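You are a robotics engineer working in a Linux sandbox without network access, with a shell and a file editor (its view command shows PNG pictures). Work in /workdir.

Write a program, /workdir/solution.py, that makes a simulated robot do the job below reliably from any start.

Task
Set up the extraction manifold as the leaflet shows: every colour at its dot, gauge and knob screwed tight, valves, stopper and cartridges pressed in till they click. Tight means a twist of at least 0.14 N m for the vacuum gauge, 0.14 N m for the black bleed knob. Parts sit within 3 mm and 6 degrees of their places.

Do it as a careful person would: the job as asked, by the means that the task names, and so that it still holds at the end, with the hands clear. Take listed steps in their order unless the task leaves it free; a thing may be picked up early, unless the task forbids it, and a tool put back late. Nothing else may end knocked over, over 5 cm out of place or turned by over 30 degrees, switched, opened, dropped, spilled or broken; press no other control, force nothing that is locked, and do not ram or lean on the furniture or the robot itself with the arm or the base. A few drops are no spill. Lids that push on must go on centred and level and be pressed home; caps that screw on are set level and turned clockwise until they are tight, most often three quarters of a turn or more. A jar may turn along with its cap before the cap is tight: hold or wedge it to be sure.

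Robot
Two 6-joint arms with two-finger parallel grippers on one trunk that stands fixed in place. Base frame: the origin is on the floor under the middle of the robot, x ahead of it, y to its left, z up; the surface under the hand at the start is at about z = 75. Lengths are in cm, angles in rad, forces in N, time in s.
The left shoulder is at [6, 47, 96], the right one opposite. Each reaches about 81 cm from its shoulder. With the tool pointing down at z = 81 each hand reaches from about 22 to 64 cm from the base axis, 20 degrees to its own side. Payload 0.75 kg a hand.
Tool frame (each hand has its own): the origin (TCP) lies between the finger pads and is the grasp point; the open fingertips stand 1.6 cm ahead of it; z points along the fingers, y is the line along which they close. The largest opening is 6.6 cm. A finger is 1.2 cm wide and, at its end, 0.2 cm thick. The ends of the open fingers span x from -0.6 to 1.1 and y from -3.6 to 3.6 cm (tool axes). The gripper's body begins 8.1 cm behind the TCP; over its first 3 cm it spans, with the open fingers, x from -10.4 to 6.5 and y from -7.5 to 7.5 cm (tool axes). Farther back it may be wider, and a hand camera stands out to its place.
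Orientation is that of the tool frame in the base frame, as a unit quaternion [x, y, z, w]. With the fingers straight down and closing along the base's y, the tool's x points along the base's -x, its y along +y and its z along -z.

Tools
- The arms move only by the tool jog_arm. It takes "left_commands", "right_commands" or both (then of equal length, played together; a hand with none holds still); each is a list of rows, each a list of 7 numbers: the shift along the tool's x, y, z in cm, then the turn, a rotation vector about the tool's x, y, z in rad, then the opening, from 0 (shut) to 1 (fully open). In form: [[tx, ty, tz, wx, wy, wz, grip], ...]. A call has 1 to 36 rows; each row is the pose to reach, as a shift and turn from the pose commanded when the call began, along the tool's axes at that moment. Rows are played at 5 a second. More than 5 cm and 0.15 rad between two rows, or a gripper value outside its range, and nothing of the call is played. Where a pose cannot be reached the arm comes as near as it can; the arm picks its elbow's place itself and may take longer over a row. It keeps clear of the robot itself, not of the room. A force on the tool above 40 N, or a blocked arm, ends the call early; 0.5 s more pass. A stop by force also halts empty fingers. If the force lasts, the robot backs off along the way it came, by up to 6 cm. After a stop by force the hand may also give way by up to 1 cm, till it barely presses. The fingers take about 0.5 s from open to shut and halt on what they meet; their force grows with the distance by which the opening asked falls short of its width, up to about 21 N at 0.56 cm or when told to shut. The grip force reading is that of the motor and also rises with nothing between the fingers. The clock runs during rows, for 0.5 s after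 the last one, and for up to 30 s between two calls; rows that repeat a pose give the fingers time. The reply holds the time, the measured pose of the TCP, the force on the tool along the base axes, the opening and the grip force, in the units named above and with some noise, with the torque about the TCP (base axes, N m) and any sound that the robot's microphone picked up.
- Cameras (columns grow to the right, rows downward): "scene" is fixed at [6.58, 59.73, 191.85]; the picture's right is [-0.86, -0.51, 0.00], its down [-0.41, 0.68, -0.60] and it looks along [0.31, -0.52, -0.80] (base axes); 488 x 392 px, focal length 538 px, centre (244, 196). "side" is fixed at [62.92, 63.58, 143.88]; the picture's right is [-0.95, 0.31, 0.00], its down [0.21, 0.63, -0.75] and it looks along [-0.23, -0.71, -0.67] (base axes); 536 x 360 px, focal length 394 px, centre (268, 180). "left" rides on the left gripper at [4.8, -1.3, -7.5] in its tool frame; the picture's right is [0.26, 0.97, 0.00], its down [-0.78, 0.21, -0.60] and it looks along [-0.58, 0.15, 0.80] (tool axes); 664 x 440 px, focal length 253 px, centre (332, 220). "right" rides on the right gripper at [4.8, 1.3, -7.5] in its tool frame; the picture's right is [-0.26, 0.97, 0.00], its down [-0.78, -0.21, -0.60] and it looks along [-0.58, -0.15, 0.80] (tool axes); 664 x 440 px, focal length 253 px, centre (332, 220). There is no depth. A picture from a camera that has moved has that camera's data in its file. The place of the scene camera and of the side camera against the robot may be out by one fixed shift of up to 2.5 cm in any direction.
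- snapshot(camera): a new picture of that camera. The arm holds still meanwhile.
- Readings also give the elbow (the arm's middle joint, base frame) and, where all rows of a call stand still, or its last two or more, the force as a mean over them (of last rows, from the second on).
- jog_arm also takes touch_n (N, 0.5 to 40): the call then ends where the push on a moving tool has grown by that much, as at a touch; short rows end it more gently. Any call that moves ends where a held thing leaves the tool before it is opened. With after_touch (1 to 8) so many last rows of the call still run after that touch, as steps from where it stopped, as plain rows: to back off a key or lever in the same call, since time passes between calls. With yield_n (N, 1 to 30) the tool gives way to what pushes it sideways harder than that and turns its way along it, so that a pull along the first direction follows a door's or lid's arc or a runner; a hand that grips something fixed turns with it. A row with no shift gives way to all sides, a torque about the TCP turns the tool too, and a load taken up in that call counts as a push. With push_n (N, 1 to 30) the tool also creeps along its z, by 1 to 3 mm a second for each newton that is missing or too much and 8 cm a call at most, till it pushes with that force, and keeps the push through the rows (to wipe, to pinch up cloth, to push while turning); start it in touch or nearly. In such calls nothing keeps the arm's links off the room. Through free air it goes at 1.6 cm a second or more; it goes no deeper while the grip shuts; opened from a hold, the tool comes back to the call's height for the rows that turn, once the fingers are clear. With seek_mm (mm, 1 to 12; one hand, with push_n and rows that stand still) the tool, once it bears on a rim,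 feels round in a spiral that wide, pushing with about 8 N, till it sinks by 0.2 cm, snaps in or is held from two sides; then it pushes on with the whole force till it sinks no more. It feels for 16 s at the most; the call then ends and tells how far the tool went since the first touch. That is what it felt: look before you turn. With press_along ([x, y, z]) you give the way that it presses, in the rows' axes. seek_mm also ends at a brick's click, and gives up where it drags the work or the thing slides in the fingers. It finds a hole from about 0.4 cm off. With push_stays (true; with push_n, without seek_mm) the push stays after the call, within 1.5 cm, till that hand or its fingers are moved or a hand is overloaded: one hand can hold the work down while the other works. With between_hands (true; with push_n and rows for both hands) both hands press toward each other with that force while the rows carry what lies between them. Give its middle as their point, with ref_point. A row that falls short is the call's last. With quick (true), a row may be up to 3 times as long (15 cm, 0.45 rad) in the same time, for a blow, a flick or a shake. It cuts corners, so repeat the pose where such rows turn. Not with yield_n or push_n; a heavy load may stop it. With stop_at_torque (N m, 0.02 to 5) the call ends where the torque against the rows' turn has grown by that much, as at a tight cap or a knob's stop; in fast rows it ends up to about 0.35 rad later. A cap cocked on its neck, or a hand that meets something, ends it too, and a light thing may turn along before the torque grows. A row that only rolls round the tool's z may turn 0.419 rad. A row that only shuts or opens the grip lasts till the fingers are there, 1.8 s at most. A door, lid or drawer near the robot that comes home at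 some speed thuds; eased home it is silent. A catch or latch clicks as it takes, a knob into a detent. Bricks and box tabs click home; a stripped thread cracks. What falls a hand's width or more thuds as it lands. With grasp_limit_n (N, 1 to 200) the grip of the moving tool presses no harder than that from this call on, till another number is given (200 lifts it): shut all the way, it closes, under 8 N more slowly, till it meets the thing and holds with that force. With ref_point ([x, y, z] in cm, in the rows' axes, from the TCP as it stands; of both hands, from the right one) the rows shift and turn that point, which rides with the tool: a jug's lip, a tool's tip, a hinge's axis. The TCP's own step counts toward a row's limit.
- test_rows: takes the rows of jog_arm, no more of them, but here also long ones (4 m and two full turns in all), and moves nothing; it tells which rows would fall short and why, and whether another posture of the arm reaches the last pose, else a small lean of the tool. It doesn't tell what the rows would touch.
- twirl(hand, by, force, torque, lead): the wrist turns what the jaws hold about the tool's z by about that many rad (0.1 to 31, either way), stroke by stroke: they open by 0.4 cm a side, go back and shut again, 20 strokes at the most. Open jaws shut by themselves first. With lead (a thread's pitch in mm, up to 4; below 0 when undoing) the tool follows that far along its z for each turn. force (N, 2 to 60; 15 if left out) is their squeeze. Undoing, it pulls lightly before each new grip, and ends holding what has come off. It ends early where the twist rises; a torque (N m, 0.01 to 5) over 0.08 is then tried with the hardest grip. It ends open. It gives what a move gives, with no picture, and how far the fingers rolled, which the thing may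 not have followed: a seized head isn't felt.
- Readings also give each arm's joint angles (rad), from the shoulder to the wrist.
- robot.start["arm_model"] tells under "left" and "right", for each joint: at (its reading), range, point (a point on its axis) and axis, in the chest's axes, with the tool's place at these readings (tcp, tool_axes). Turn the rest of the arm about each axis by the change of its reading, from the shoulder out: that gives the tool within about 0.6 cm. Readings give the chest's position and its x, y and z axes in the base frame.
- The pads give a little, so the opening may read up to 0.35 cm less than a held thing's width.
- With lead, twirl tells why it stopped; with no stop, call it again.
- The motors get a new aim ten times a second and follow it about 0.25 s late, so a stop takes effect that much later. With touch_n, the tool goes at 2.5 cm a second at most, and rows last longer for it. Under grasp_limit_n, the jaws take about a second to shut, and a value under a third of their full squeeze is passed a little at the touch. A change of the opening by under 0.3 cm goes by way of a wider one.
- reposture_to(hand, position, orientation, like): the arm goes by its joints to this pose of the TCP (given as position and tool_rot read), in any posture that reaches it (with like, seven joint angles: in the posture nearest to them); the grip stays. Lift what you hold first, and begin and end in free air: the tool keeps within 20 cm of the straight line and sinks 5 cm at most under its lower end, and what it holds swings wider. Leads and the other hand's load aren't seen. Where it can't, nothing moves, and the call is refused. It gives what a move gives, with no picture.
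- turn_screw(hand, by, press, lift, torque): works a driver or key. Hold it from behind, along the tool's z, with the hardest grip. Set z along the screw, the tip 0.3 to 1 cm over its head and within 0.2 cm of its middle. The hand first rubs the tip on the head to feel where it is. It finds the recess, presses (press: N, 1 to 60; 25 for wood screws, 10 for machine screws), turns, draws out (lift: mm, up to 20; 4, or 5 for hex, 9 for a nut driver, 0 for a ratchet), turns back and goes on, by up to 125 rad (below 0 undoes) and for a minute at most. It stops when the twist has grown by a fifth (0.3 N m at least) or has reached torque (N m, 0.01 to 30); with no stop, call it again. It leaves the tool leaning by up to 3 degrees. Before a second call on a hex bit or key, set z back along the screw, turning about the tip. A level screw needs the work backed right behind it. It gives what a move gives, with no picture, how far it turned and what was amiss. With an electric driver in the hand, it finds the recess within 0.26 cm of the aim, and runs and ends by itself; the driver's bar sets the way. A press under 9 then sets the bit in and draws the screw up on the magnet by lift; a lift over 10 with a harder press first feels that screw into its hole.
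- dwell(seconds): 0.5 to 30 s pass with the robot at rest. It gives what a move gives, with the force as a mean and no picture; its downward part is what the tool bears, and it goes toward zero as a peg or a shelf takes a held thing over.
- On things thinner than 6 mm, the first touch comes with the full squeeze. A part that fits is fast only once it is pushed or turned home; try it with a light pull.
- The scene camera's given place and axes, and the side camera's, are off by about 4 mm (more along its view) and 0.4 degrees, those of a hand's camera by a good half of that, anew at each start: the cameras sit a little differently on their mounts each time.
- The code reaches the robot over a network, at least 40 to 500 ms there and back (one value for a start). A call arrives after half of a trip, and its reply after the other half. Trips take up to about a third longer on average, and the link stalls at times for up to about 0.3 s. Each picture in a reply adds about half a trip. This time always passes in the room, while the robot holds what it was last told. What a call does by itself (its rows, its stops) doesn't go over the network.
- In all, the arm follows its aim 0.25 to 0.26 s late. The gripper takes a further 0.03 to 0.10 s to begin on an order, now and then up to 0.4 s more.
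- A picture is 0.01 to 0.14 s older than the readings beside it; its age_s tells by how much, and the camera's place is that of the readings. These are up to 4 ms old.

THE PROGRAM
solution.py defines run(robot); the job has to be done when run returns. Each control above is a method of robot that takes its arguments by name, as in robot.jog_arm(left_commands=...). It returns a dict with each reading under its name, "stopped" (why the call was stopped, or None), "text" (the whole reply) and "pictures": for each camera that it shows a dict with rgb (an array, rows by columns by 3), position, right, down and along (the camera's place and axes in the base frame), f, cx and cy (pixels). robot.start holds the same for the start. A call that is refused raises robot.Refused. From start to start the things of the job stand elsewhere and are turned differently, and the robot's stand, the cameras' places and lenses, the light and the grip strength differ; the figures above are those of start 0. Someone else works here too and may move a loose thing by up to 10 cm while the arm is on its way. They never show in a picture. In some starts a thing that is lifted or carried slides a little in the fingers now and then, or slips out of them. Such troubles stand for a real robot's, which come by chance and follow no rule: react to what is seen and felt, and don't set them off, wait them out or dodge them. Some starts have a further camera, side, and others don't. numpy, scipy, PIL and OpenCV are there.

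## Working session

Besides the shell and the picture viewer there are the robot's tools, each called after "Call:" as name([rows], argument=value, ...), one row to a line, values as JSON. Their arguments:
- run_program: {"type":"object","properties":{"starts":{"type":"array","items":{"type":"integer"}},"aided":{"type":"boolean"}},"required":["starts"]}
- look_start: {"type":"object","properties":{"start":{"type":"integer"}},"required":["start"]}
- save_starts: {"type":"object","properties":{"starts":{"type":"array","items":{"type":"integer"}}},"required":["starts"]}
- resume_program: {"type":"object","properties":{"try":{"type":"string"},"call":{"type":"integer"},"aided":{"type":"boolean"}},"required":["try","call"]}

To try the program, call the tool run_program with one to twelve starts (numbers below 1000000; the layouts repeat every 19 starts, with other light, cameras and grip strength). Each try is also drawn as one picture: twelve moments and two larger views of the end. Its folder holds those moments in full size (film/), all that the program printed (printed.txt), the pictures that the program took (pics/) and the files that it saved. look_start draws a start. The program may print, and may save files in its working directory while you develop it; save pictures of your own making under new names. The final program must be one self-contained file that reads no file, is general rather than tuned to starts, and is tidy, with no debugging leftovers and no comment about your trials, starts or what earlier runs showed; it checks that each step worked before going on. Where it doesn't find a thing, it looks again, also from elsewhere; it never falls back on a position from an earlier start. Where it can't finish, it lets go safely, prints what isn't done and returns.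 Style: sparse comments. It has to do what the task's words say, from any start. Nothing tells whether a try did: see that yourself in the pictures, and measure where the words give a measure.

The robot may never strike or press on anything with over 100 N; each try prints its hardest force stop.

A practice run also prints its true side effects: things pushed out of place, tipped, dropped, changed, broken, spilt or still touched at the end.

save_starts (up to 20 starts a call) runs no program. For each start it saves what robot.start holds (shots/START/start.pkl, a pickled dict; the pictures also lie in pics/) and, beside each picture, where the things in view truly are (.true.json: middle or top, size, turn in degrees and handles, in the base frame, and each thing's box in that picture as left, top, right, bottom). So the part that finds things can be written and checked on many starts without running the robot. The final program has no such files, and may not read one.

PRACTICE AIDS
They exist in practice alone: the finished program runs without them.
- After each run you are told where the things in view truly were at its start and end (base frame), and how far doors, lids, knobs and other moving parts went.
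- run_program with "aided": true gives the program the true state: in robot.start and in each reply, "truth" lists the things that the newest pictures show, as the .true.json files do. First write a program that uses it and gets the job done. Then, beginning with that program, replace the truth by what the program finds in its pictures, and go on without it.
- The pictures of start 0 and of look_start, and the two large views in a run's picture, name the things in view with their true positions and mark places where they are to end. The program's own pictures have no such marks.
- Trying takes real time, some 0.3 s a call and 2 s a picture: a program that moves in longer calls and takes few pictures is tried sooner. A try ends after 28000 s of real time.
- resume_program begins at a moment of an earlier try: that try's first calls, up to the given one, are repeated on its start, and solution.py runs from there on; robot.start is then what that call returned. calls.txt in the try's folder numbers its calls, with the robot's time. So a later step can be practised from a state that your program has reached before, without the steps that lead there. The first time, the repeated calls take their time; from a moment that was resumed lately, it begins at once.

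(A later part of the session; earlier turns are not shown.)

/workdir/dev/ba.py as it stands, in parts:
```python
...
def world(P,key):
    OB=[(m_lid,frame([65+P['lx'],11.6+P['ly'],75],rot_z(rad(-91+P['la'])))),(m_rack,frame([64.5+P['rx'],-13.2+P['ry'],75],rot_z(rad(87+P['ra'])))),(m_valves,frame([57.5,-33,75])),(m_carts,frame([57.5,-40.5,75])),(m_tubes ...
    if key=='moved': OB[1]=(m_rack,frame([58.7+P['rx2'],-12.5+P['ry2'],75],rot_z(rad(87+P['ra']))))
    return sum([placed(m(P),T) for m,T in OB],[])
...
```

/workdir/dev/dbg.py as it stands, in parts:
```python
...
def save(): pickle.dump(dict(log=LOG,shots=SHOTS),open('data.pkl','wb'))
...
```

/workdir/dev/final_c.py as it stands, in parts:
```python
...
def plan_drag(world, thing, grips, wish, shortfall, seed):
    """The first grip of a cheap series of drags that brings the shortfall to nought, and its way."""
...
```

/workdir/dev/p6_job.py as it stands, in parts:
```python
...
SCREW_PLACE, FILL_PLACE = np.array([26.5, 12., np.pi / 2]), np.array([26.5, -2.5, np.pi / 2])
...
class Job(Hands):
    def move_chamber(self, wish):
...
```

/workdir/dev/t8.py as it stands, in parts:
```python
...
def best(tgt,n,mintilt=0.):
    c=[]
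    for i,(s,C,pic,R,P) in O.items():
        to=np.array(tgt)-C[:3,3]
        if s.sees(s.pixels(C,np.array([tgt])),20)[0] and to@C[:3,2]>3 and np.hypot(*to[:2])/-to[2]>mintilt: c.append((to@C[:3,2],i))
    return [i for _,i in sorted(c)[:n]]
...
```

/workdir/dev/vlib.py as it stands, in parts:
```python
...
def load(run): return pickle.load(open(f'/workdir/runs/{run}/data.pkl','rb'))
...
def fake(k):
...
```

View /workdir/tmp/ends.png

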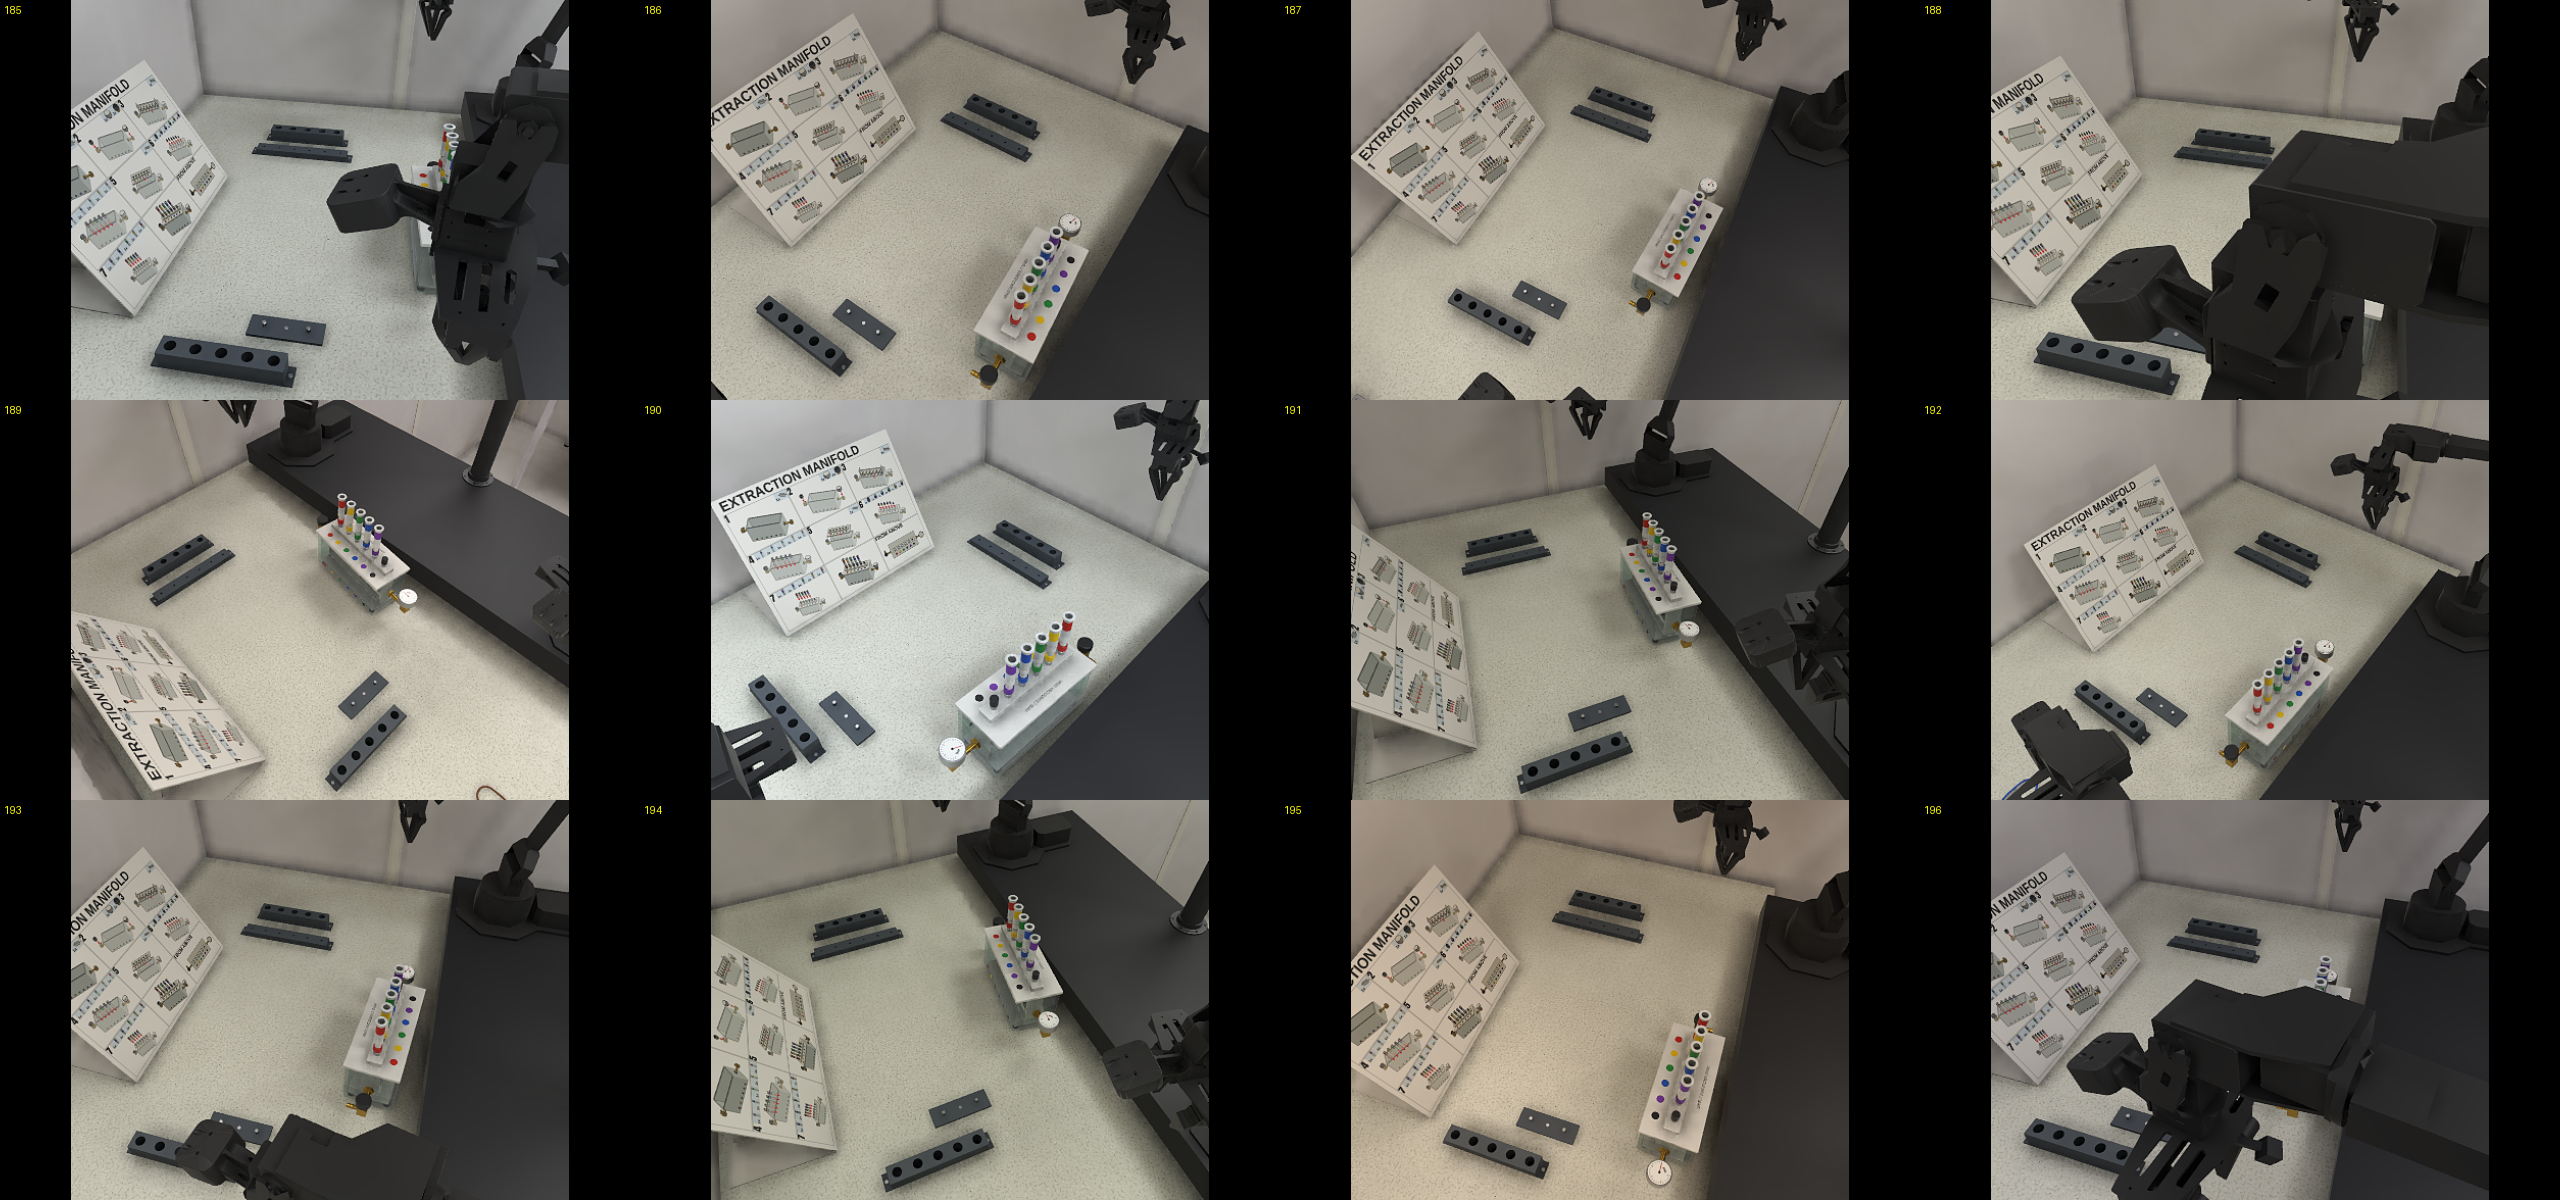

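```bash
cd /workdir/dev; ls -t *.py | head -70 | tr '\n' ' '; grep -l plan_drag t*.py; cat vlib.py; grep -h "no way to drag" ../runs/*/printed.txt | sort | uniq -c; for r in ../runs/04[3-9]*; do grep -H -v "manifold is set up" $r/printed.txt | grep -v "^$" | head -3; done 2>/dev/null | cut -c1-170 | head -70
```

```text
final_c.py p4_world.py p6_job.py t51.py final_b.py e11.py t50.py t49.py e10.py t48.py e9.py dbg.py ed45.py p1_motion.py p3_models.py p2_vision.py ed44.py t47.py t45.py t46.py t44.py t41.py final_a.py e14.py t40.py t39.py t38.py e13.py t37.py e12.py t36.py t35.py t34.py p5_room.py unused.py t33.py t32.py t31.py t30.py t29.py t28.py t27.py t26.py t25.py t19.py p7_run.py t24.py t23.py ed.py t22.py t21.py score.py t20.py t18.py t17.py t16.py t15.py t14.py t13.py lg.py e8.py e7.py t12.py tune.py t10.py e6.py t11.py vlib.py t9.py t8.py t10.py
t34.py
import os
for f in ('p1_motion.py','p2_vision.py','p3_models.py','p4_world.py','p5_room.py','p6_job.py','dbg.py'): exec(compile(open('/workdir/dev/'+f).read(),f,'exec'))
import pickle,json
from mos import mosaic
np.set_printoptions(linewidth=200,suppress=True,precision=2)
def darkmask(shot,pic):
    g=cv2.GaussianBlur(pic['rgb'].astype(np.float32),(0,0),1)
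    return g
def overlay(shot,C,solids,pic,s=3,crop=None,fit=None):
    im=cv2.resize(pic['rgb'],None,fx=s,fy=s,interpolation=cv2.INTER_CUBIC)
    im=(255*(im/255.)**0.75).astype(np.uint8)
    o=fit.outline if fit is not None else Outline(shot,C,solids,0.02)
    uv=shot.pixels(C,o.points)
    for k,p in enumerate((uv+0.5)*s-0.5):
        col=(0,255,0) if fit is None or fit.good[k]>0.5 else (255,0,0)
        cv2.circle(im,(int(round(p[0])),int(round(p[1]))),1,col,-1)
    if crop:
        c=((uv.min(0)+uv.max(0))/2*s).astype(int) if len(uv) else np.array([0,0])
        x=int(np.clip(c[0]-crop[0]//2,0,im.shape[1]-crop[0]));y=int(np.clip(c[1]-crop[1]//2,0,im.shape[0]-crop[1]))
        im=im[y:y+crop[1],x:x+crop[0]]
    return im

class Replay:
    def __init__(s,start): s.start=start
    def snapshot(s,camera): return {'pictures':{camera:s.pic}}
def setup(k):
    rob=Replay(pickle.load(open(f'/workdir/shots/{k%19}/start.pkl','rb'))); L=Link(rob); arms=[Arm(L,'left'),Arm(L,'right')]
    return rob,L,{a.name:a for a in arms},World(L,arms)
def wire(shot,C,solids,pic,centre,s=3,size=(900,600),gamma=0.9):
    im=cv2.resize(pic['rgb'],None,fx=s,fy=s,interpolation=cv2.INTER_CUBIC); im=(255*(im/255.)**gamma).astype(np.uint8)
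    for x in solids:
        p,_=x.edges(C[:3,3],shot.f*0.8)
        for u in (shot.pixels(C,p[(p-C[:3,3])@C[:3,2]>1])+0.5)*s-0.5:
            if abs(u).max()<1e4: cv2.circle(im,(int(round(u[0])),int(round(u[1]))),1,(255,0,0),-1)
    c=(shot.pixels(C,np.array(centre))*s).astype(int)
    x=int(np.clip(c[0]-size[0]//2,0,im.shape[1]-size[0]));y=int(np.clip(c[1]-size[1]//2,0,im.shape[0]-size[1]))
    return im[y:y+size[1],x:x+size[0]]
Link.call=_call
Link.picture=lambda s,c: s.robot.pic
def load(run): return pickle.load(open(f'/workdir/runs/{run}/data.pkl','rb'))
def at_shot(d):
    "job state just before shot d, and the shot"
    rob=Replay(None); J=thaw(d['state'],rob); rob.pic=d['pic']; a=J.left if d['cam']=='left' else J.right
    return J,a,J.world.snap(a)
def fake(k):
    "job with true layout k"
    from lay import layout
    rob=Replay(pickle.load(open(f'/workdir/shots/{k%19}/start.pkl','rb'))); J=Job(rob); W=J.world; o=layout(k%19); f=o['off']
    tr={'chamber':o['chamber']-np.r_[0.4*flat(o['chamber'][2])[:2],0],'rack':o.get('rack'),'lid':o.get('lid'),'tube holder':[57,28.5+f,0],'valve holder':[57.5,-33+f,0],'cartridge holder':[57.5,-40.5+f,0],'stand':[49.5,20.5+f,0]}
    for th in W.things: W.put(th,frame([*tr[th.name][:2],75],rot_z(tr[th.name][2])),.1,.01)
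    for th,kind,cols in ((W.tubes,'tube','ybprg'),(W.valves,'valve','grspyb'),(W.cartridges,'cartridge','pgybr')):
        for x,c in zip(th.slots,cols):
            p=Part('stopper') if c=='s' else Part(kind,[n for n in COLOURS if n[0]==c][0]); p.rest(th,frame([x,0,th.seat])); W.parts[p.name]=p
    for n,x in (('knob',-3.2),('gauge',3.5)): p=Part(n); p.rest(W.stand,frame([x,0,.5])); W.parts[n]=p
    return J
def note(*a): pass
      1 screwing the knob on: there is no way to drag the chamber
../runs/043_start162/printed.txt:setting the rack in: the rack slipped out of the fingers
../runs/043_start162/printed.txt:setting the rack in: the rack is not seated
../runs/043_start162/printed.txt:setting the rack in: the rack slipped out of the fingers
../runs/043_start166/printed.txt:screwing the knob on: the knob slipped out of the fingers
../runs/043_start166/printed.txt:screwing the knob on: the knob is lost
../runs/043_start166/printed.txt:NOT DONE screwing the knob on
../runs/043_start167/printed.txt:setting the lid on: the lid has moved
../runs/043_start168/printed.txt:setting the lid on: the lid has moved
../runs/043_start170/printed.txt:setting the lid on: the lid has moved
../runs/043_start171/printed.txt:screwing the gauge on: the gauge slipped out of the fingers
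../runs/043_start171/printed.txt:screwing the gauge on: the gauge is lost
../runs/043_start171/printed.txt:NOT DONE screwing the gauge on
../runs/043_start172/printed.txt:setting the lid on: the lid has moved
../runs/046_start141/printed.txt:knob: the knob slipped out of the fingers
../runs/046_start141/printed.txt:knob: the left arm was stopped: stopped in row 2 (left hand): the force on the tool passed its limit at 40 N (the readings are from after
../runs/046_start141/printed.txt:knob True
../runs/046_start142/printed.txt:rack: the rack slipped out of the fingers
../runs/046_start142/printed.txt:rack True
../runs/046_start142/printed.txt:lid: the lid slipped out of the fingers
../runs/046_start143/printed.txt:rack: the rack slipped out of the fingers
../runs/046_start143/printed.txt:rack: the rack slipped out of the fingers
../runs/046_start143/printed.txt:rack True
../runs/046_start144/printed.txt:knob: the knob slipped out of the fingers
../runs/046_start144/printed.txt:knob True
../runs/046_start144/printed.txt:gauge: the gauge slipped out of the fingers
../runs/046_start145/printed.txt:rack: the rack slipped out of the fingers
../runs/046_start145/printed.txt:rack: the right fingers closed to 0.0 cm instead of 3.9
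../runs/046_start145/printed.txt:rack: the right arm was stopped: stopped in row 3 (right hand): the force on the tool passed its limit at 40 N (the readings are from aft
../runs/046_start146/printed.txt:rack: the rack slipped out of the fingers
../runs/046_start146/printed.txt:rack: the rack slipped out of the fingers
../runs/046_start146/printed.txt:rack True
../runs/046_start147/printed.txt:knob: the knob slipped out of the fingers
../runs/046_start147/printed.txt:knob: the knob is lost
../runs/046_start147/printed.txt:knob False
../runs/046_start148/printed.txt:rack: the rack slipped out of the fingers
../runs/046_start148/printed.txt:rack True
../runs/046_start148/printed.txt:lid: the lid slipped out of the fingers
../runs/046_start149/printed.txt:rack: the rack slipped out of the fingers
../runs/046_start149/printed.txt:rack: the right arm was stopped: stopped in row 3 (right hand): the force on the tool passed its limit at 48 N (the readings are from aft
../runs/046_start149/printed.txt:rack: the right arm was stopped: stopped in row 3 (right hand): the force on the tool passed its limit at 47 N (the readings are from aft
../runs/046_start150/printed.txt:knob: the knob slipped out of the fingers
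../runs/046_start150/printed.txt:knob True
../runs/046_start150/printed.txt:gauge: the gauge slipped out of the fingers
../runs/046_start151/printed.txt:rack: the rack slipped out of the fingers
../runs/046_start151/printed.txt:rack: the rack slipped out of the fingers
../runs/046_start151/printed.txt:rack: the rack slipped out of the fingers
../runs/046_start152/printed.txt:rack: the rack slipped out of the fingers
../runs/046_start152/printed.txt:rack: the rack slipped out of the fingers
../runs/046_start152/printed.txt:rack: the rack slipped out of the fingers
../runs/047_start120/printed.txt:rack: the rack slipped out of the fingers
../runs/047_start120/printed.txt:rack: the rack slipped out of the fingers
../runs/047_start120/printed.txt:rack True
../runs/047_start121/printed.txt:rack: the rack slipped out of the fingers
../runs/047_start121/printed.txt:rack: the rack slipped out of the fingers
../runs/047_start121/printed.txt:rack True
../runs/047_start122/printed.txt:rack: the rack slipped out of the fingers
../runs/047_start122/printed.txt:rack: the rack slipped out of the fingers
../runs/047_start122/printed.txt:rack True
../runs/047_start123/printed.txt:rack: the rack slipped out of the fingers
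../runs/047_start123/printed.txt:rack: the rack slipped out of the fingers
../runs/047_start123/printed.txt:rack True
../runs/047_start124/printed.txt:rack: the rack slipped out of the fingers
../runs/047_start124/printed.txt:rack True
../runs/047_start124/printed.txt:lid: the lid slipped out of the fingers
../runs/047_start125/printed.txt:rack: the rack slipped out of the fingers
../runs/047_start125/printed.txt:rack: the rack slipped out of the fingers
../runs/047_start125/printed.txt:rack True
../runs/047_start126/printed.txt:rack: the rack slipped out of the fingers
../runs/047_start126/printed.txt:rack True
../runs/047_start126/printed.txt:lid: the lid slipped out of the fingers
```

View /workdir/runs/049_start195/film.png

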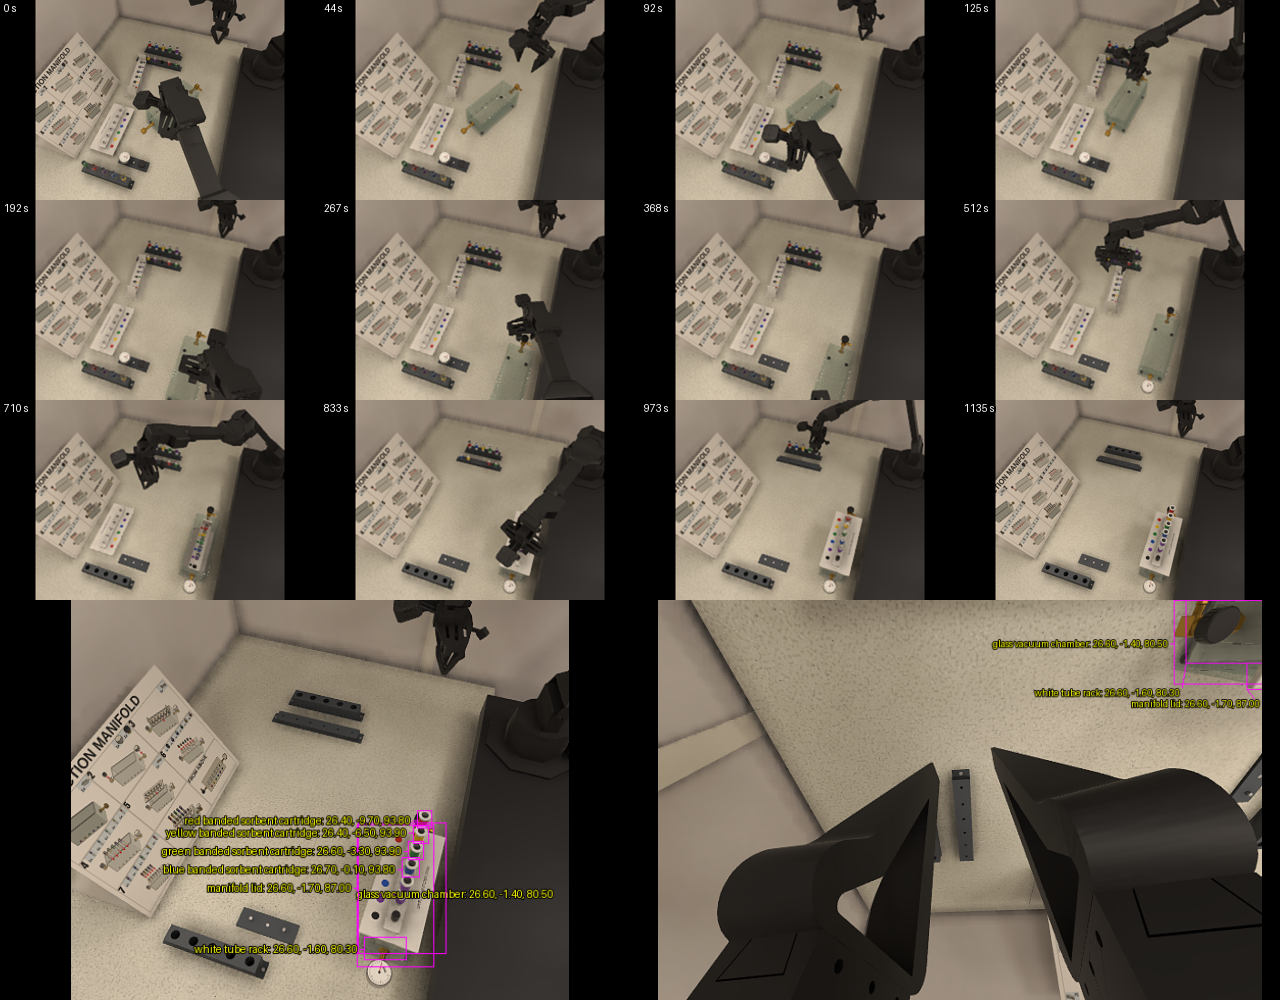

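```bash
cd /workdir/dev; nproc; cat > t52.py <<'E'
from vlib import *
import sys,time
from multiprocessing import Pool
class Stop(Exception): pass
def one(a):
    k,seed=a
    J=fake(k); W=J.world; out=[]
    def drag(thing,grips,wish,shortfall,enough):
        t=time.time()
        try:
            g,way=plan_drag(W,thing,grips,wish,shortfall,seed)
            out.append((round(plan_drag.best[0]),len(plan_drag.best[3]),round(time.time()-t,1)))
        except Trouble as e: out.append(None)
    J.drag=drag
    J.move_chamber(SCREW_PLACE)
    return out[0]
if __name__=='__main__':
    ks=eval(sys.argv[1]); seeds=range(1,int(sys.argv[2])+1)
    with Pool(4) as p:
        r=p.map(one,[(k,s) for k in ks for s in seeds])
    n=len(seeds)
    for i,k in enumerate(ks): print(k,r[i*n:(i+1)*n])
E
OMP_NUM_THREADS=1 timeout 500 python t52.py "[5]" 12; sed -n 1,75p ../runs/049_start195/calls.txt | awk '{printf "%s:%s:%s  ", $1,$2,$4}'
```

```text
2
5 [(46, 3, 13.6), (44, 3, 14.0), (44, 3, 12.9), (44, 3, 12.6), (35, 3, 8.5), (45, 3, 13.1), (45, 3, 11.3), (44, 3, 12.4), (45, 3, 12.7), (44, 3, 11.7), (45, 3, 10.2), (44, 3, 11.3)]
1:2.3:reposture_to  2:3.8:reposture_to  3:6.9:jog_arm  4:7.0:snapshot  5:13.6:jog_arm  6:13.8:snapshot  7:18.8:jog_arm  8:19.0:snapshot  9:22.2:jog_arm  10:22.3:snapshot  11:26.9:jog_arm  12:30.2:jog_arm  13:30.4:snapshot  14:36.3:jog_arm  15:37.4:jog_arm  16:37.5:snapshot  17:41.0:jog_arm  18:41.2:snapshot  19:43.5:jog_arm  20:43.7:snapshot  21:50.6:jog_arm  22:50.7:snapshot  23:54.4:jog_arm  24:54.6:snapshot  25:58.7:jog_arm  26:58.9:snapshot  27:62.6:jog_arm  28:62.8:snapshot  29:68.2:jog_arm  30:74.9:jog_arm  31:75.7:jog_arm  32:75.9:snapshot  33:79.6:jog_arm  34:79.8:snapshot  35:83.9:jog_arm  36:84.1:snapshot  37:87.7:jog_arm  38:87.9:snapshot  39:92.0:jog_arm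  40:92.1:snapshot  41:98.0:jog_arm  42:98.1:snapshot  43:102.3:jog_arm  44:102.5:snapshot  45:112.5:jog_arm  46:113.6:jog_arm  47:116.9:jog_arm  48:117.1:snapshot  49:118.3:jog_arm  50:118.5:snapshot  51:119.9:jog_arm  52:121.2:jog_arm  53:124.2:jog_arm  54:125.1:jog_arm  55:126.2:jog_arm  56:127.3:jog_arm  57:128.2:reposture_to  58:129.6:jog_arm  59:129.8:snapshot  60:141.1:jog_arm  61:145.2:jog_arm  62:145.4:snapshot  63:146.6:jog_arm  64:146.7:snapshot  65:148.1:jog_arm  66:149.4:jog_arm  67:156.1:jog_arm  68:157.9:jog_arm  69:158.8:jog_arm  70:159.9:jog_arm  71:161.0:jog_arm  72:161.8:reposture_to  73:163.3:jog_arm  74:163.5:snapshot  75:170.2:jog_arm  
```

```bash
cd /workdir/dev; ls ../runs/049_start195/pics | sed -n 40,70p | tr '\n' ' '; cat ../runs/049_start195/pics/$(ls ../runs/049_start195/pics | grep json | sed -n 25p); cat t34.py | head -40
```

```text
049_left.png 052_left.json 052_left.png 055_left.json 055_left.png 057_left.json 057_left.png 062_right.json 062_right.png 064_right.json 064_right.png 075_right.json 075_right.png 079_right.json 079_right.png 081_right.json 081_right.png 093_right.json 093_right.png 098_left.json 098_left.png 100_left.json 100_left.png 110_left.json 110_left.png 114_left.json 114_left.png 116_left.json 116_left.png 126_left.json 126_left.png {"position": [33.58, -21.81, 96.69], "right": [0.6919, 0.7219, 0.0145], "down": [0.5771, -0.5649, 0.5899], "along": [0.4339, -0.3998, -0.8074], "f": 252.6, "cx": 332.0, "cy": 220.0, "age_s": 0.042}from vlib import *
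import sys,time
class Done(Exception): pass
def ideal(self, thing, grips, wish, shortfall, enough):
    world=self.world
    for n in range(8):
        if shortfall(world.x[world.index[thing]]) <= enough:
            self.log.append(f'{thing.name[:3]}{n}/{self.cost:.0f}'); self.cost=0; return
        self.drags+=1
        grip,way=plan_drag(world,thing,grips,wish,shortfall,self.drags); self.cost=max(self.cost,plan_drag.best[0])
        world.x[world.index[thing]]=way[-1]+rng.normal(0,[.3,.3,.02])
    raise Trouble('follow '+thing.name)
Hands.drag=ideal
Hands.find=lambda s,t:None
Hands.look_at=lambda s,*a:None
Job.settled=lambda s,*a:False
def th(s,thing,grip):
    st=s.world.x[s.world.index[thing]]
    raise Done(grip.arm.name[0]+'%.1f'%grip.strain(st,s.world.bench+7)[0])
Hands.take_hold=th
def free(W,thing,m=1.0):
    g=Ground(W,m,thing); st=W.x[W.index[thing]]
    return (g.depth(carried(st,shell(thing.blocks)*[1,1,0]+[0,0,.2],W.bench))>0).sum()==0
for seed in range(int(sys.argv[1]),int(sys.argv[2])):
    rng=np.random.default_rng(seed); J=fake(int(rng.integers(19))); W=J.world; J.log=[]; J.cost=0
    for t in (W.chamber,W.rack,W.lid): t.known=False
    for t,(xr,yr) in ((W.chamber,((30,48),(-24,-3))),(W.rack,((40,68),(-32,-10))),(W.lid,((42,67),(-4,16)))):
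        for _ in range(2000):
            W.put(t,frame([rng.uniform(*xr),rng.uniform(*yr),75],rot_z(rng.uniform(-np.pi,np.pi) if rng.random()<.5 else rng.choice([-1,1])*np.pi/2+rng.normal(0,.2))),.1,.01)
            if free(W,t,1.5): break
        else: break
    else:
        start=[W.x[W.index[t]].copy() for t in (W.chamber,W.rack,W.lid)]; t0=time.time()
        try:
            J.move_chamber(SCREW_PLACE)
            for n in PORTS: W.parts[n].rest(W.chamber,frame([PORTS[n],0,STUD_TOP-THREADS[n][1]]))
            try: J.set_rack()
            except Done as d: J.log.append(str(d))
            W.rack.level=FLOOR; W.put(W.rack,W.pose(W.chamber))
            for c in COLOURS: W.parts[c+' tube'].rest(W.rack,frame([DOTS[c],0,TUBE_SEAT]))
```

```bash
cd /workdir/dev; cat > t53.py <<'E'
from vlib import *
import sys,time
from multiprocessing import Pool
def one(a):
    st,seed=a
    J=fake(5); W=J.world; out=[]
    W.x[W.index[W.chamber]]=st
    def drag(thing,grips,wish,shortfall,enough):
        t=time.time()
        try:
            g,way=plan_drag(W,thing,grips,wish,shortfall,seed)
            out.append((round(plan_drag.best[0]),len(plan_drag.best[3]),np.round(way[-1],1).tolist()))
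        except Trouble as e: out.append(None)
    J.drag=drag
    J.move_chamber(SCREW_PLACE)
    return out[0]
if __name__=='__main__':
    J=fake(5); s0=J.world.x[J.world.index[J.world.chamber]].copy(); print(s0)
    r=one((s0,1)); print(r)
    sts=[np.array(r[2])+d for d in ([0,0,0],[0,0,-.12],[0,0,.12],[0,0,-.2],[0,0,.2])]
    with Pool(2) as p: r=p.map(one,[(s,k) for s in sts for k in (2,3,4,5)])
    for i,s in enumerate(sts): print(s,r[i*4:i*4+4])
E
OMP_NUM_THREADS=1 timeout 500 python t53.py
```

```text
[ 41.81 -15.65   1.08]
(46, 3, [29.3, 4.4, 1.1])
[29.3  4.4  1.1] [(28, 2, [25.5, 5.4, 1.5]), (28, 2, [25.7, 5.4, 1.5]), (30, 2, [25.0, 5.5, 1.6]), (30, 3, [26.2, 5.4, 1.4])]
[29.3   4.4   0.98] [(28, 2, [23.8, 6.1, 1.6]), (28, 2, [23.8, 6.1, 1.6]), (28, 2, [23.8, 6.1, 1.6]), (28, 2, [25.1, 6.0, 1.4])]
[29.3   4.4   1.22] [(28, 2, [25.9, 5.0, 1.6]), (28, 2, [25.9, 5.0, 1.6]), (28, 2, [25.9, 5.0, 1.6]), (28, 2, [25.9, 5.0, 1.6])]
[29.3  4.4  0.9] [(28, 2, [23.3, 6.5, 1.6]), (28, 2, [23.2, 6.5, 1.6]), (28, 2, [23.8, 6.5, 1.5]), (28, 2, [23.2, 6.5, 1.6])]
[29.3  4.4  1.3] [(28, 2, [26.7, 4.8, 1.6]), (28, 2, [31.9, 4.0, 1.6]), (28, 2, [26.7, 4.8, 1.6]), (28, 2, [30.6, 4.1, 1.4])]
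```

```bash
cd /workdir/runs/049_start195; python - <<'E'
from PIL import Image
fs=['pics/075_right.png','pics/079_right.png','pics/093_right.png','pics/098_left.png']
M=Image.new('RGB',(664*2,440*2))
for k,f in enumerate(fs): M.paste(Image.open(f),(k%2*664,k//2*440))
M.save('/workdir/tmp/m.png')
E
```

```text
(no output)
```

View /workdir/tmp/m.png

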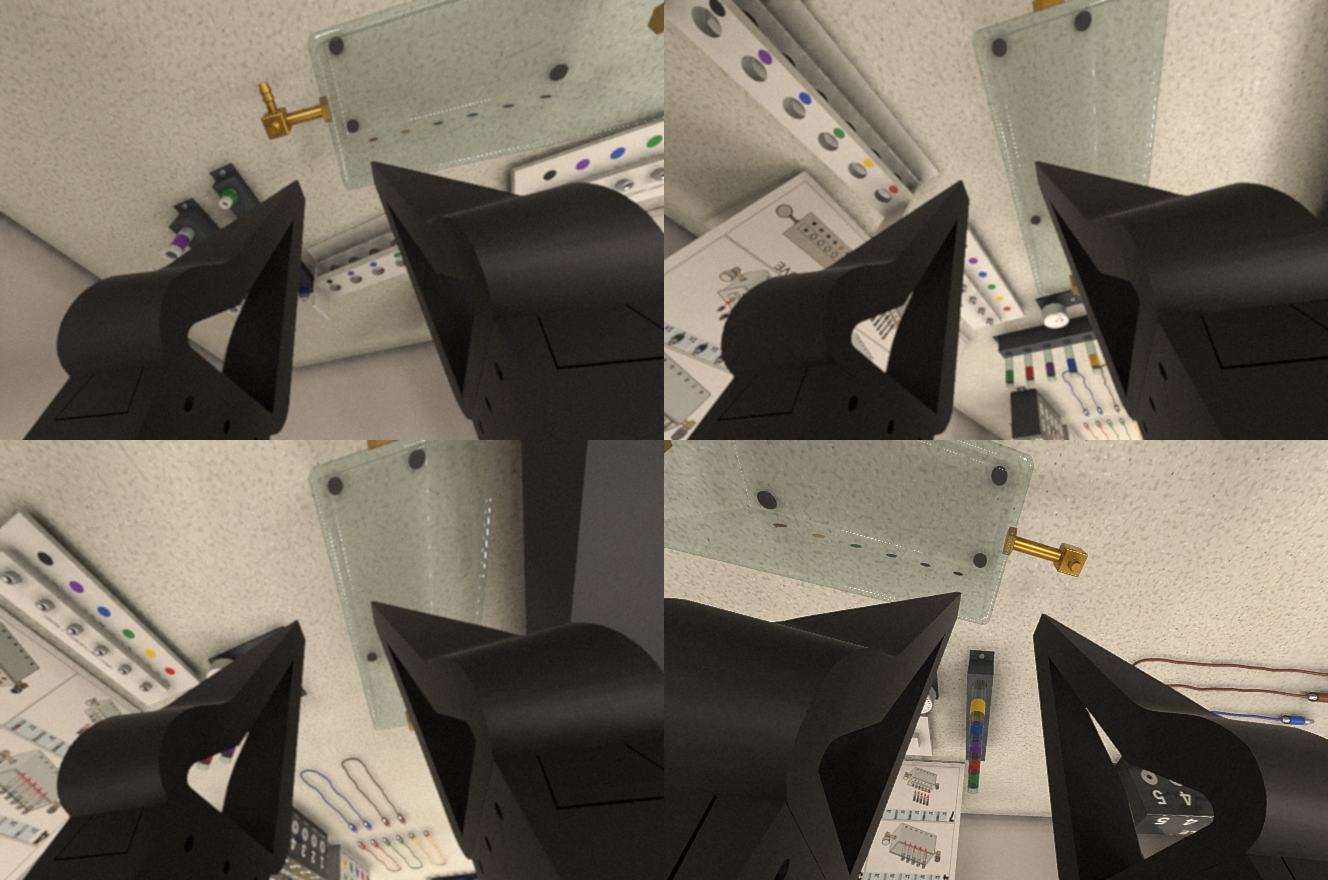

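```bash
cd /workdir/dev; sed -i 's/    sts=\[np.array(r\[2\]).*/    sts=[np.array(s) for s in ([46.4,-16.8,1.57],[46.4,-16.8,1.38],[46.4,-16.8,1.75],[47,-18,1.5],[44,-16,1.35])]/' t53.py; OMP_NUM_THREADS=1 timeout 500 python t53.py
```

```text
[ 41.81 -15.65   1.08]
(46, 3, [29.3, 4.4, 1.1])
[ 46.4  -16.8    1.57] [(31, 2, [33.8, -3.6, 1.6]), (31, 2, [35.2, -3.6, 1.6]), (31, 2, [24.5, 8.4, 1.6]), (31, 2, [35.7, -6.6, 1.6])]
[ 46.4  -16.8    1.38] [(44, 3, [28.1, 9.2, 1.4]), (37, 4, [24.9, 12.1, 1.4]), (44, 3, [28.3, 8.8, 1.4]), (35, 3, [24.8, 12.2, 1.4])]
[ 46.4  -16.8    1.75] [(46, 3, [27.2, 2.0, 1.8]), (50, 2, [44.7, -17.0, 1.6]), (44, 3, [44.7, -17.0, 1.6]), (46, 3, [27.9, 6.0, 1.8])]
[ 47.  -18.    1.5] [(31, 2, [37.0, -6.7, 1.5]), (31, 2, [35.5, -4.1, 1.5]), (31, 2, [35.7, -6.6, 1.5]), (31, 2, [33.4, -4.7, 1.5])]
[ 44.   -16.     1.35] [(38, 4, [25.1, 12.1, 1.4]), (43, 3, [28.3, 9.4, 1.4]), (44, 3, [28.4, 8.8, 1.4]), (40, 4, [25.8, 12.0, 1.4])]
```

```bash
cd /workdir/runs/049_start186; ls film; awk '$2>640 && $2<860 {printf "%s:%s:%s  ", $1,$2,substr($4,1,4)}' calls.txt; python - <<'E'
import json,glob
for f in sorted(glob.glob('pics/*.json')):
    n=int(f[5:8])
    if 430<n<640:
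        d=json.load(open(f)); print(f[5:-5],[round(x) for x in d['position']],end='; ')
E
```

```text
00_0s.png
01_40s.png
02_87s.png
03_131s.png
04_191s.png
05_265s.png
06_370s.png
07_513s.png
08_704s.png
09_823s.png
10_967s.png
11_1112s.png
426:645.4:jog_  427:649.0:jog_  428:649.1:snap  429:650.4:jog_  430:653.0:jog_  431:653.1:snap  432:654.2:jog_  433:654.3:snap  434:657.8:jog_  435:657.8:snap  436:660.7:jog_  437:660.7:snap  438:663.5:jog_  439:663.6:snap  440:664.5:jog_  441:667.1:jog_  442:667.2:snap  443:668.3:jog_  444:668.4:snap  445:669.7:jog_  446:671.1:jog_  447:672.0:jog_  448:672.1:snap  449:673.2:jog_  450:674.0:repo  451:676.2:jog_  452:676.3:snap  453:678.1:jog_  454:678.2:snap  455:679.4:jog_  456:679.4:snap  457:680.8:jog_  458:682.0:jog_  459:685.4:jog_  460:686.5:jog_  461:686.6:snap  462:687.9:jog_  463:688.0:snap  464:689.3:jog_  465:690.8:jog_  466:694.2:jog_  467:695.4:jog_  468:695.5:snap  469:696.8:jog_  470:696.9:snap  471:698.2:jog_  472:699.4:jog_  473:702.8:jog_  474:703.8:jog_  475:707.0:jog_  476:707.8:jog_  477:709.6:jog_  478:710.8:jog_  479:715.2:jog_  480:715.3:snap  481:718.3:jog_  482:718.4:snap  483:721.0:jog_  484:721.1:snap  485:738.7:jog_  486:738.8:snap  487:741.6:jog_  488:741.7:snap  489:744.5:jog_  490:744.6:snap  491:745.7:jog_  492:748.3:jog_  493:748.4:snap  494:749.5:jog_  495:749.5:snap  496:750.9:jog_  497:752.1:jog_  498:753.1:jog_  499:753.1:snap  500:754.2:jog_  501:755.0:repo  502:757.4:jog_  503:757.5:snap  504:759.5:jog_  505:759.6:snap  506:760.7:jog_  507:760.8:snap  508:762.1:jog_  509:763.3:jog_  510:764.5:jog_  511:765.3:jog_  512:766.3:jog_  513:767.7:jog_  514:769.5:jog_  515:769.6:snap  516:769.9:snap  517:771.1:jog_  518:775.0:jog_  519:775.0:snap  520:776.3:jog_  521:776.4:snap  522:777.7:jog_  523:779.1:jog_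  524:780.1:jog_  525:780.2:snap  526:781.1:jog_  527:781.9:repo  528:787.5:jog_  529:787.6:snap  530:789.2:jog_  531:789.2:snap  532:790.4:jog_  533:791.8:jog_  534:793.1:jog_  535:793.9:jog_  536:794.7:jog_  537:796.1:jog_  538:797.3:jog_  539:797.4:snap  540:799.8:jog_  541:806.6:jog_  542:807.4:jog_  543:807.5:snap  544:808.8:jog_  545:808.9:snap  546:810.2:jog_  547:811.6:jog_  548:812.6:jog_  549:812.7:snap  550:813.6:jog_  551:814.4:repo  552:820.8:jog_  553:820.9:snap  554:822.7:jog_  555:822.8:snap  556:824.0:jog_  557:825.0:jog_  558:826.1:jog_  559:826.9:jog_  560:827.7:jog_  561:829.1:jog_  562:830.3:jog_  563:830.4:snap  564:832.8:jog_  565:836.6:jog_  566:836.7:snap  567:838.0:jog_  568:838.1:snap  569:839.4:jog_  570:840.6:jog_  571:841.6:jog_  572:841.7:snap  573:842.6:jog_  574:843.4:repo  575:847.0:jog_  576:847.1:snap  577:848.7:jog_  578:848.8:snap  579:849.8:jog_  580:851.0:jog_  581:851.1:snap  582:852.4:jog_  583:852.5:snap  584:853.7:jog_  585:855.1:jog_  586:856.3:jog_  587:857.5:jog_  588:858.2:jog_  589:859.0:jog_  432_left [55, 25, 94]; 436_left [55, 24, 94]; 440_left [23, 11, 101]; 442_left [23, 11, 98]; 450_left [23, 11, 96]; 453_right [18, -19, 107]; 456_left [48, 15, 107]; 459_left [53, 19, 91]; 461_left [56, 17, 87]; 471_left [38, -3, 93]; 474_right [19, -16, 105]; 477_right [43, -19, 95]; 479_right [42, -19, 90]; 481_right [17, -18, 107]; 483_right [29, -29, 107]; 485_right [19, -16, 105]; 488_right [42, -24, 95]; 491_right [42, -24, 90]; 495_right [42, -24, 88]; 499_right [36, -8, 98]; 501_right [25, -8, 99]; 503_right [25, -7, 98]; 508_right [25, -7, 99]; 510_right [25, -8, 98]; 515_right [25, -8, 99]; 517_right [25, -8, 98]; 528_right [28, -20, 110]; 530_right [32, -31, 110]; 532_right [44, -36, 110]; 534_right [17, -19, 107]; 537_right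 [28, -32, 107]; 539_right [19, -16, 105]; 542_right [42, -27, 95]; 544_right [41, -27, 89]; 548_right [41, -27, 88]; 552_right [36, -7, 98]; 554_right [25, -7, 99]; 556_right [25, -7, 98]; 564_right [24, -17, 112]; 565_right [24, -18, 112]; 568_right [46, -38, 96]; 570_right [47, -38, 89]; 574_right [47, -37, 88]; 579_right [23, 1, 103]; 581_right [23, 1, 101]; 589_right [23, 1, 102]; 593_right [57, -38, 96]; 595_right [58, -38, 89]; 599_right [58, -37, 88]; 603_right [23, -2, 104]; 606_right [23, -2, 100]; 614_right [23, -2, 103]; 617_right [44, -38, 96]; 619_right [44, -38, 90]; 623_right [44, -38, 88]; 627_right [23, -5, 103]; 629_right [23, -5, 100]; 632_right [23, -5, 102]; 634_right [23, -5, 101]; 
```

View /workdir/runs/049_start186/film.png

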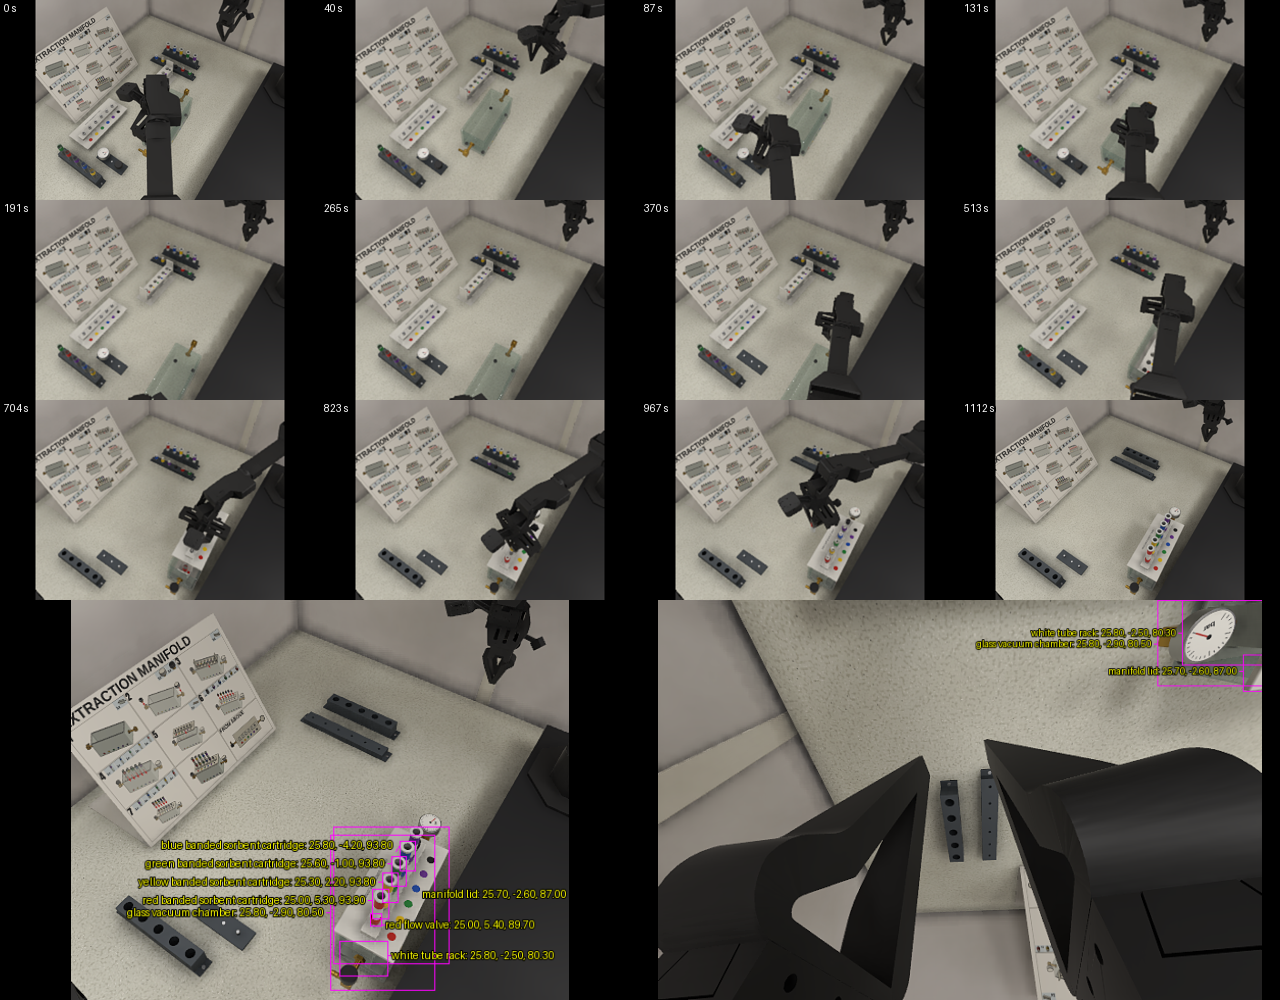

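```bash
cd /workdir/runs/049_start186; python - <<'E'
from PIL import Image, ImageDraw
fs=['485','495','499','501','503','510','517','528','539','548','552','556']
M=Image.new('RGB',(664*3,440*4))
for k,f in enumerate(fs):
    im=Image.open(f'pics/{f}_right.png').convert('RGB'); ImageDraw.Draw(im).text((4,4),f,fill='red'); M.paste(im,(k%3*664,k//3*440))
M.save('/workdir/tmp/m.png')
E
```

```text
(no output)
```

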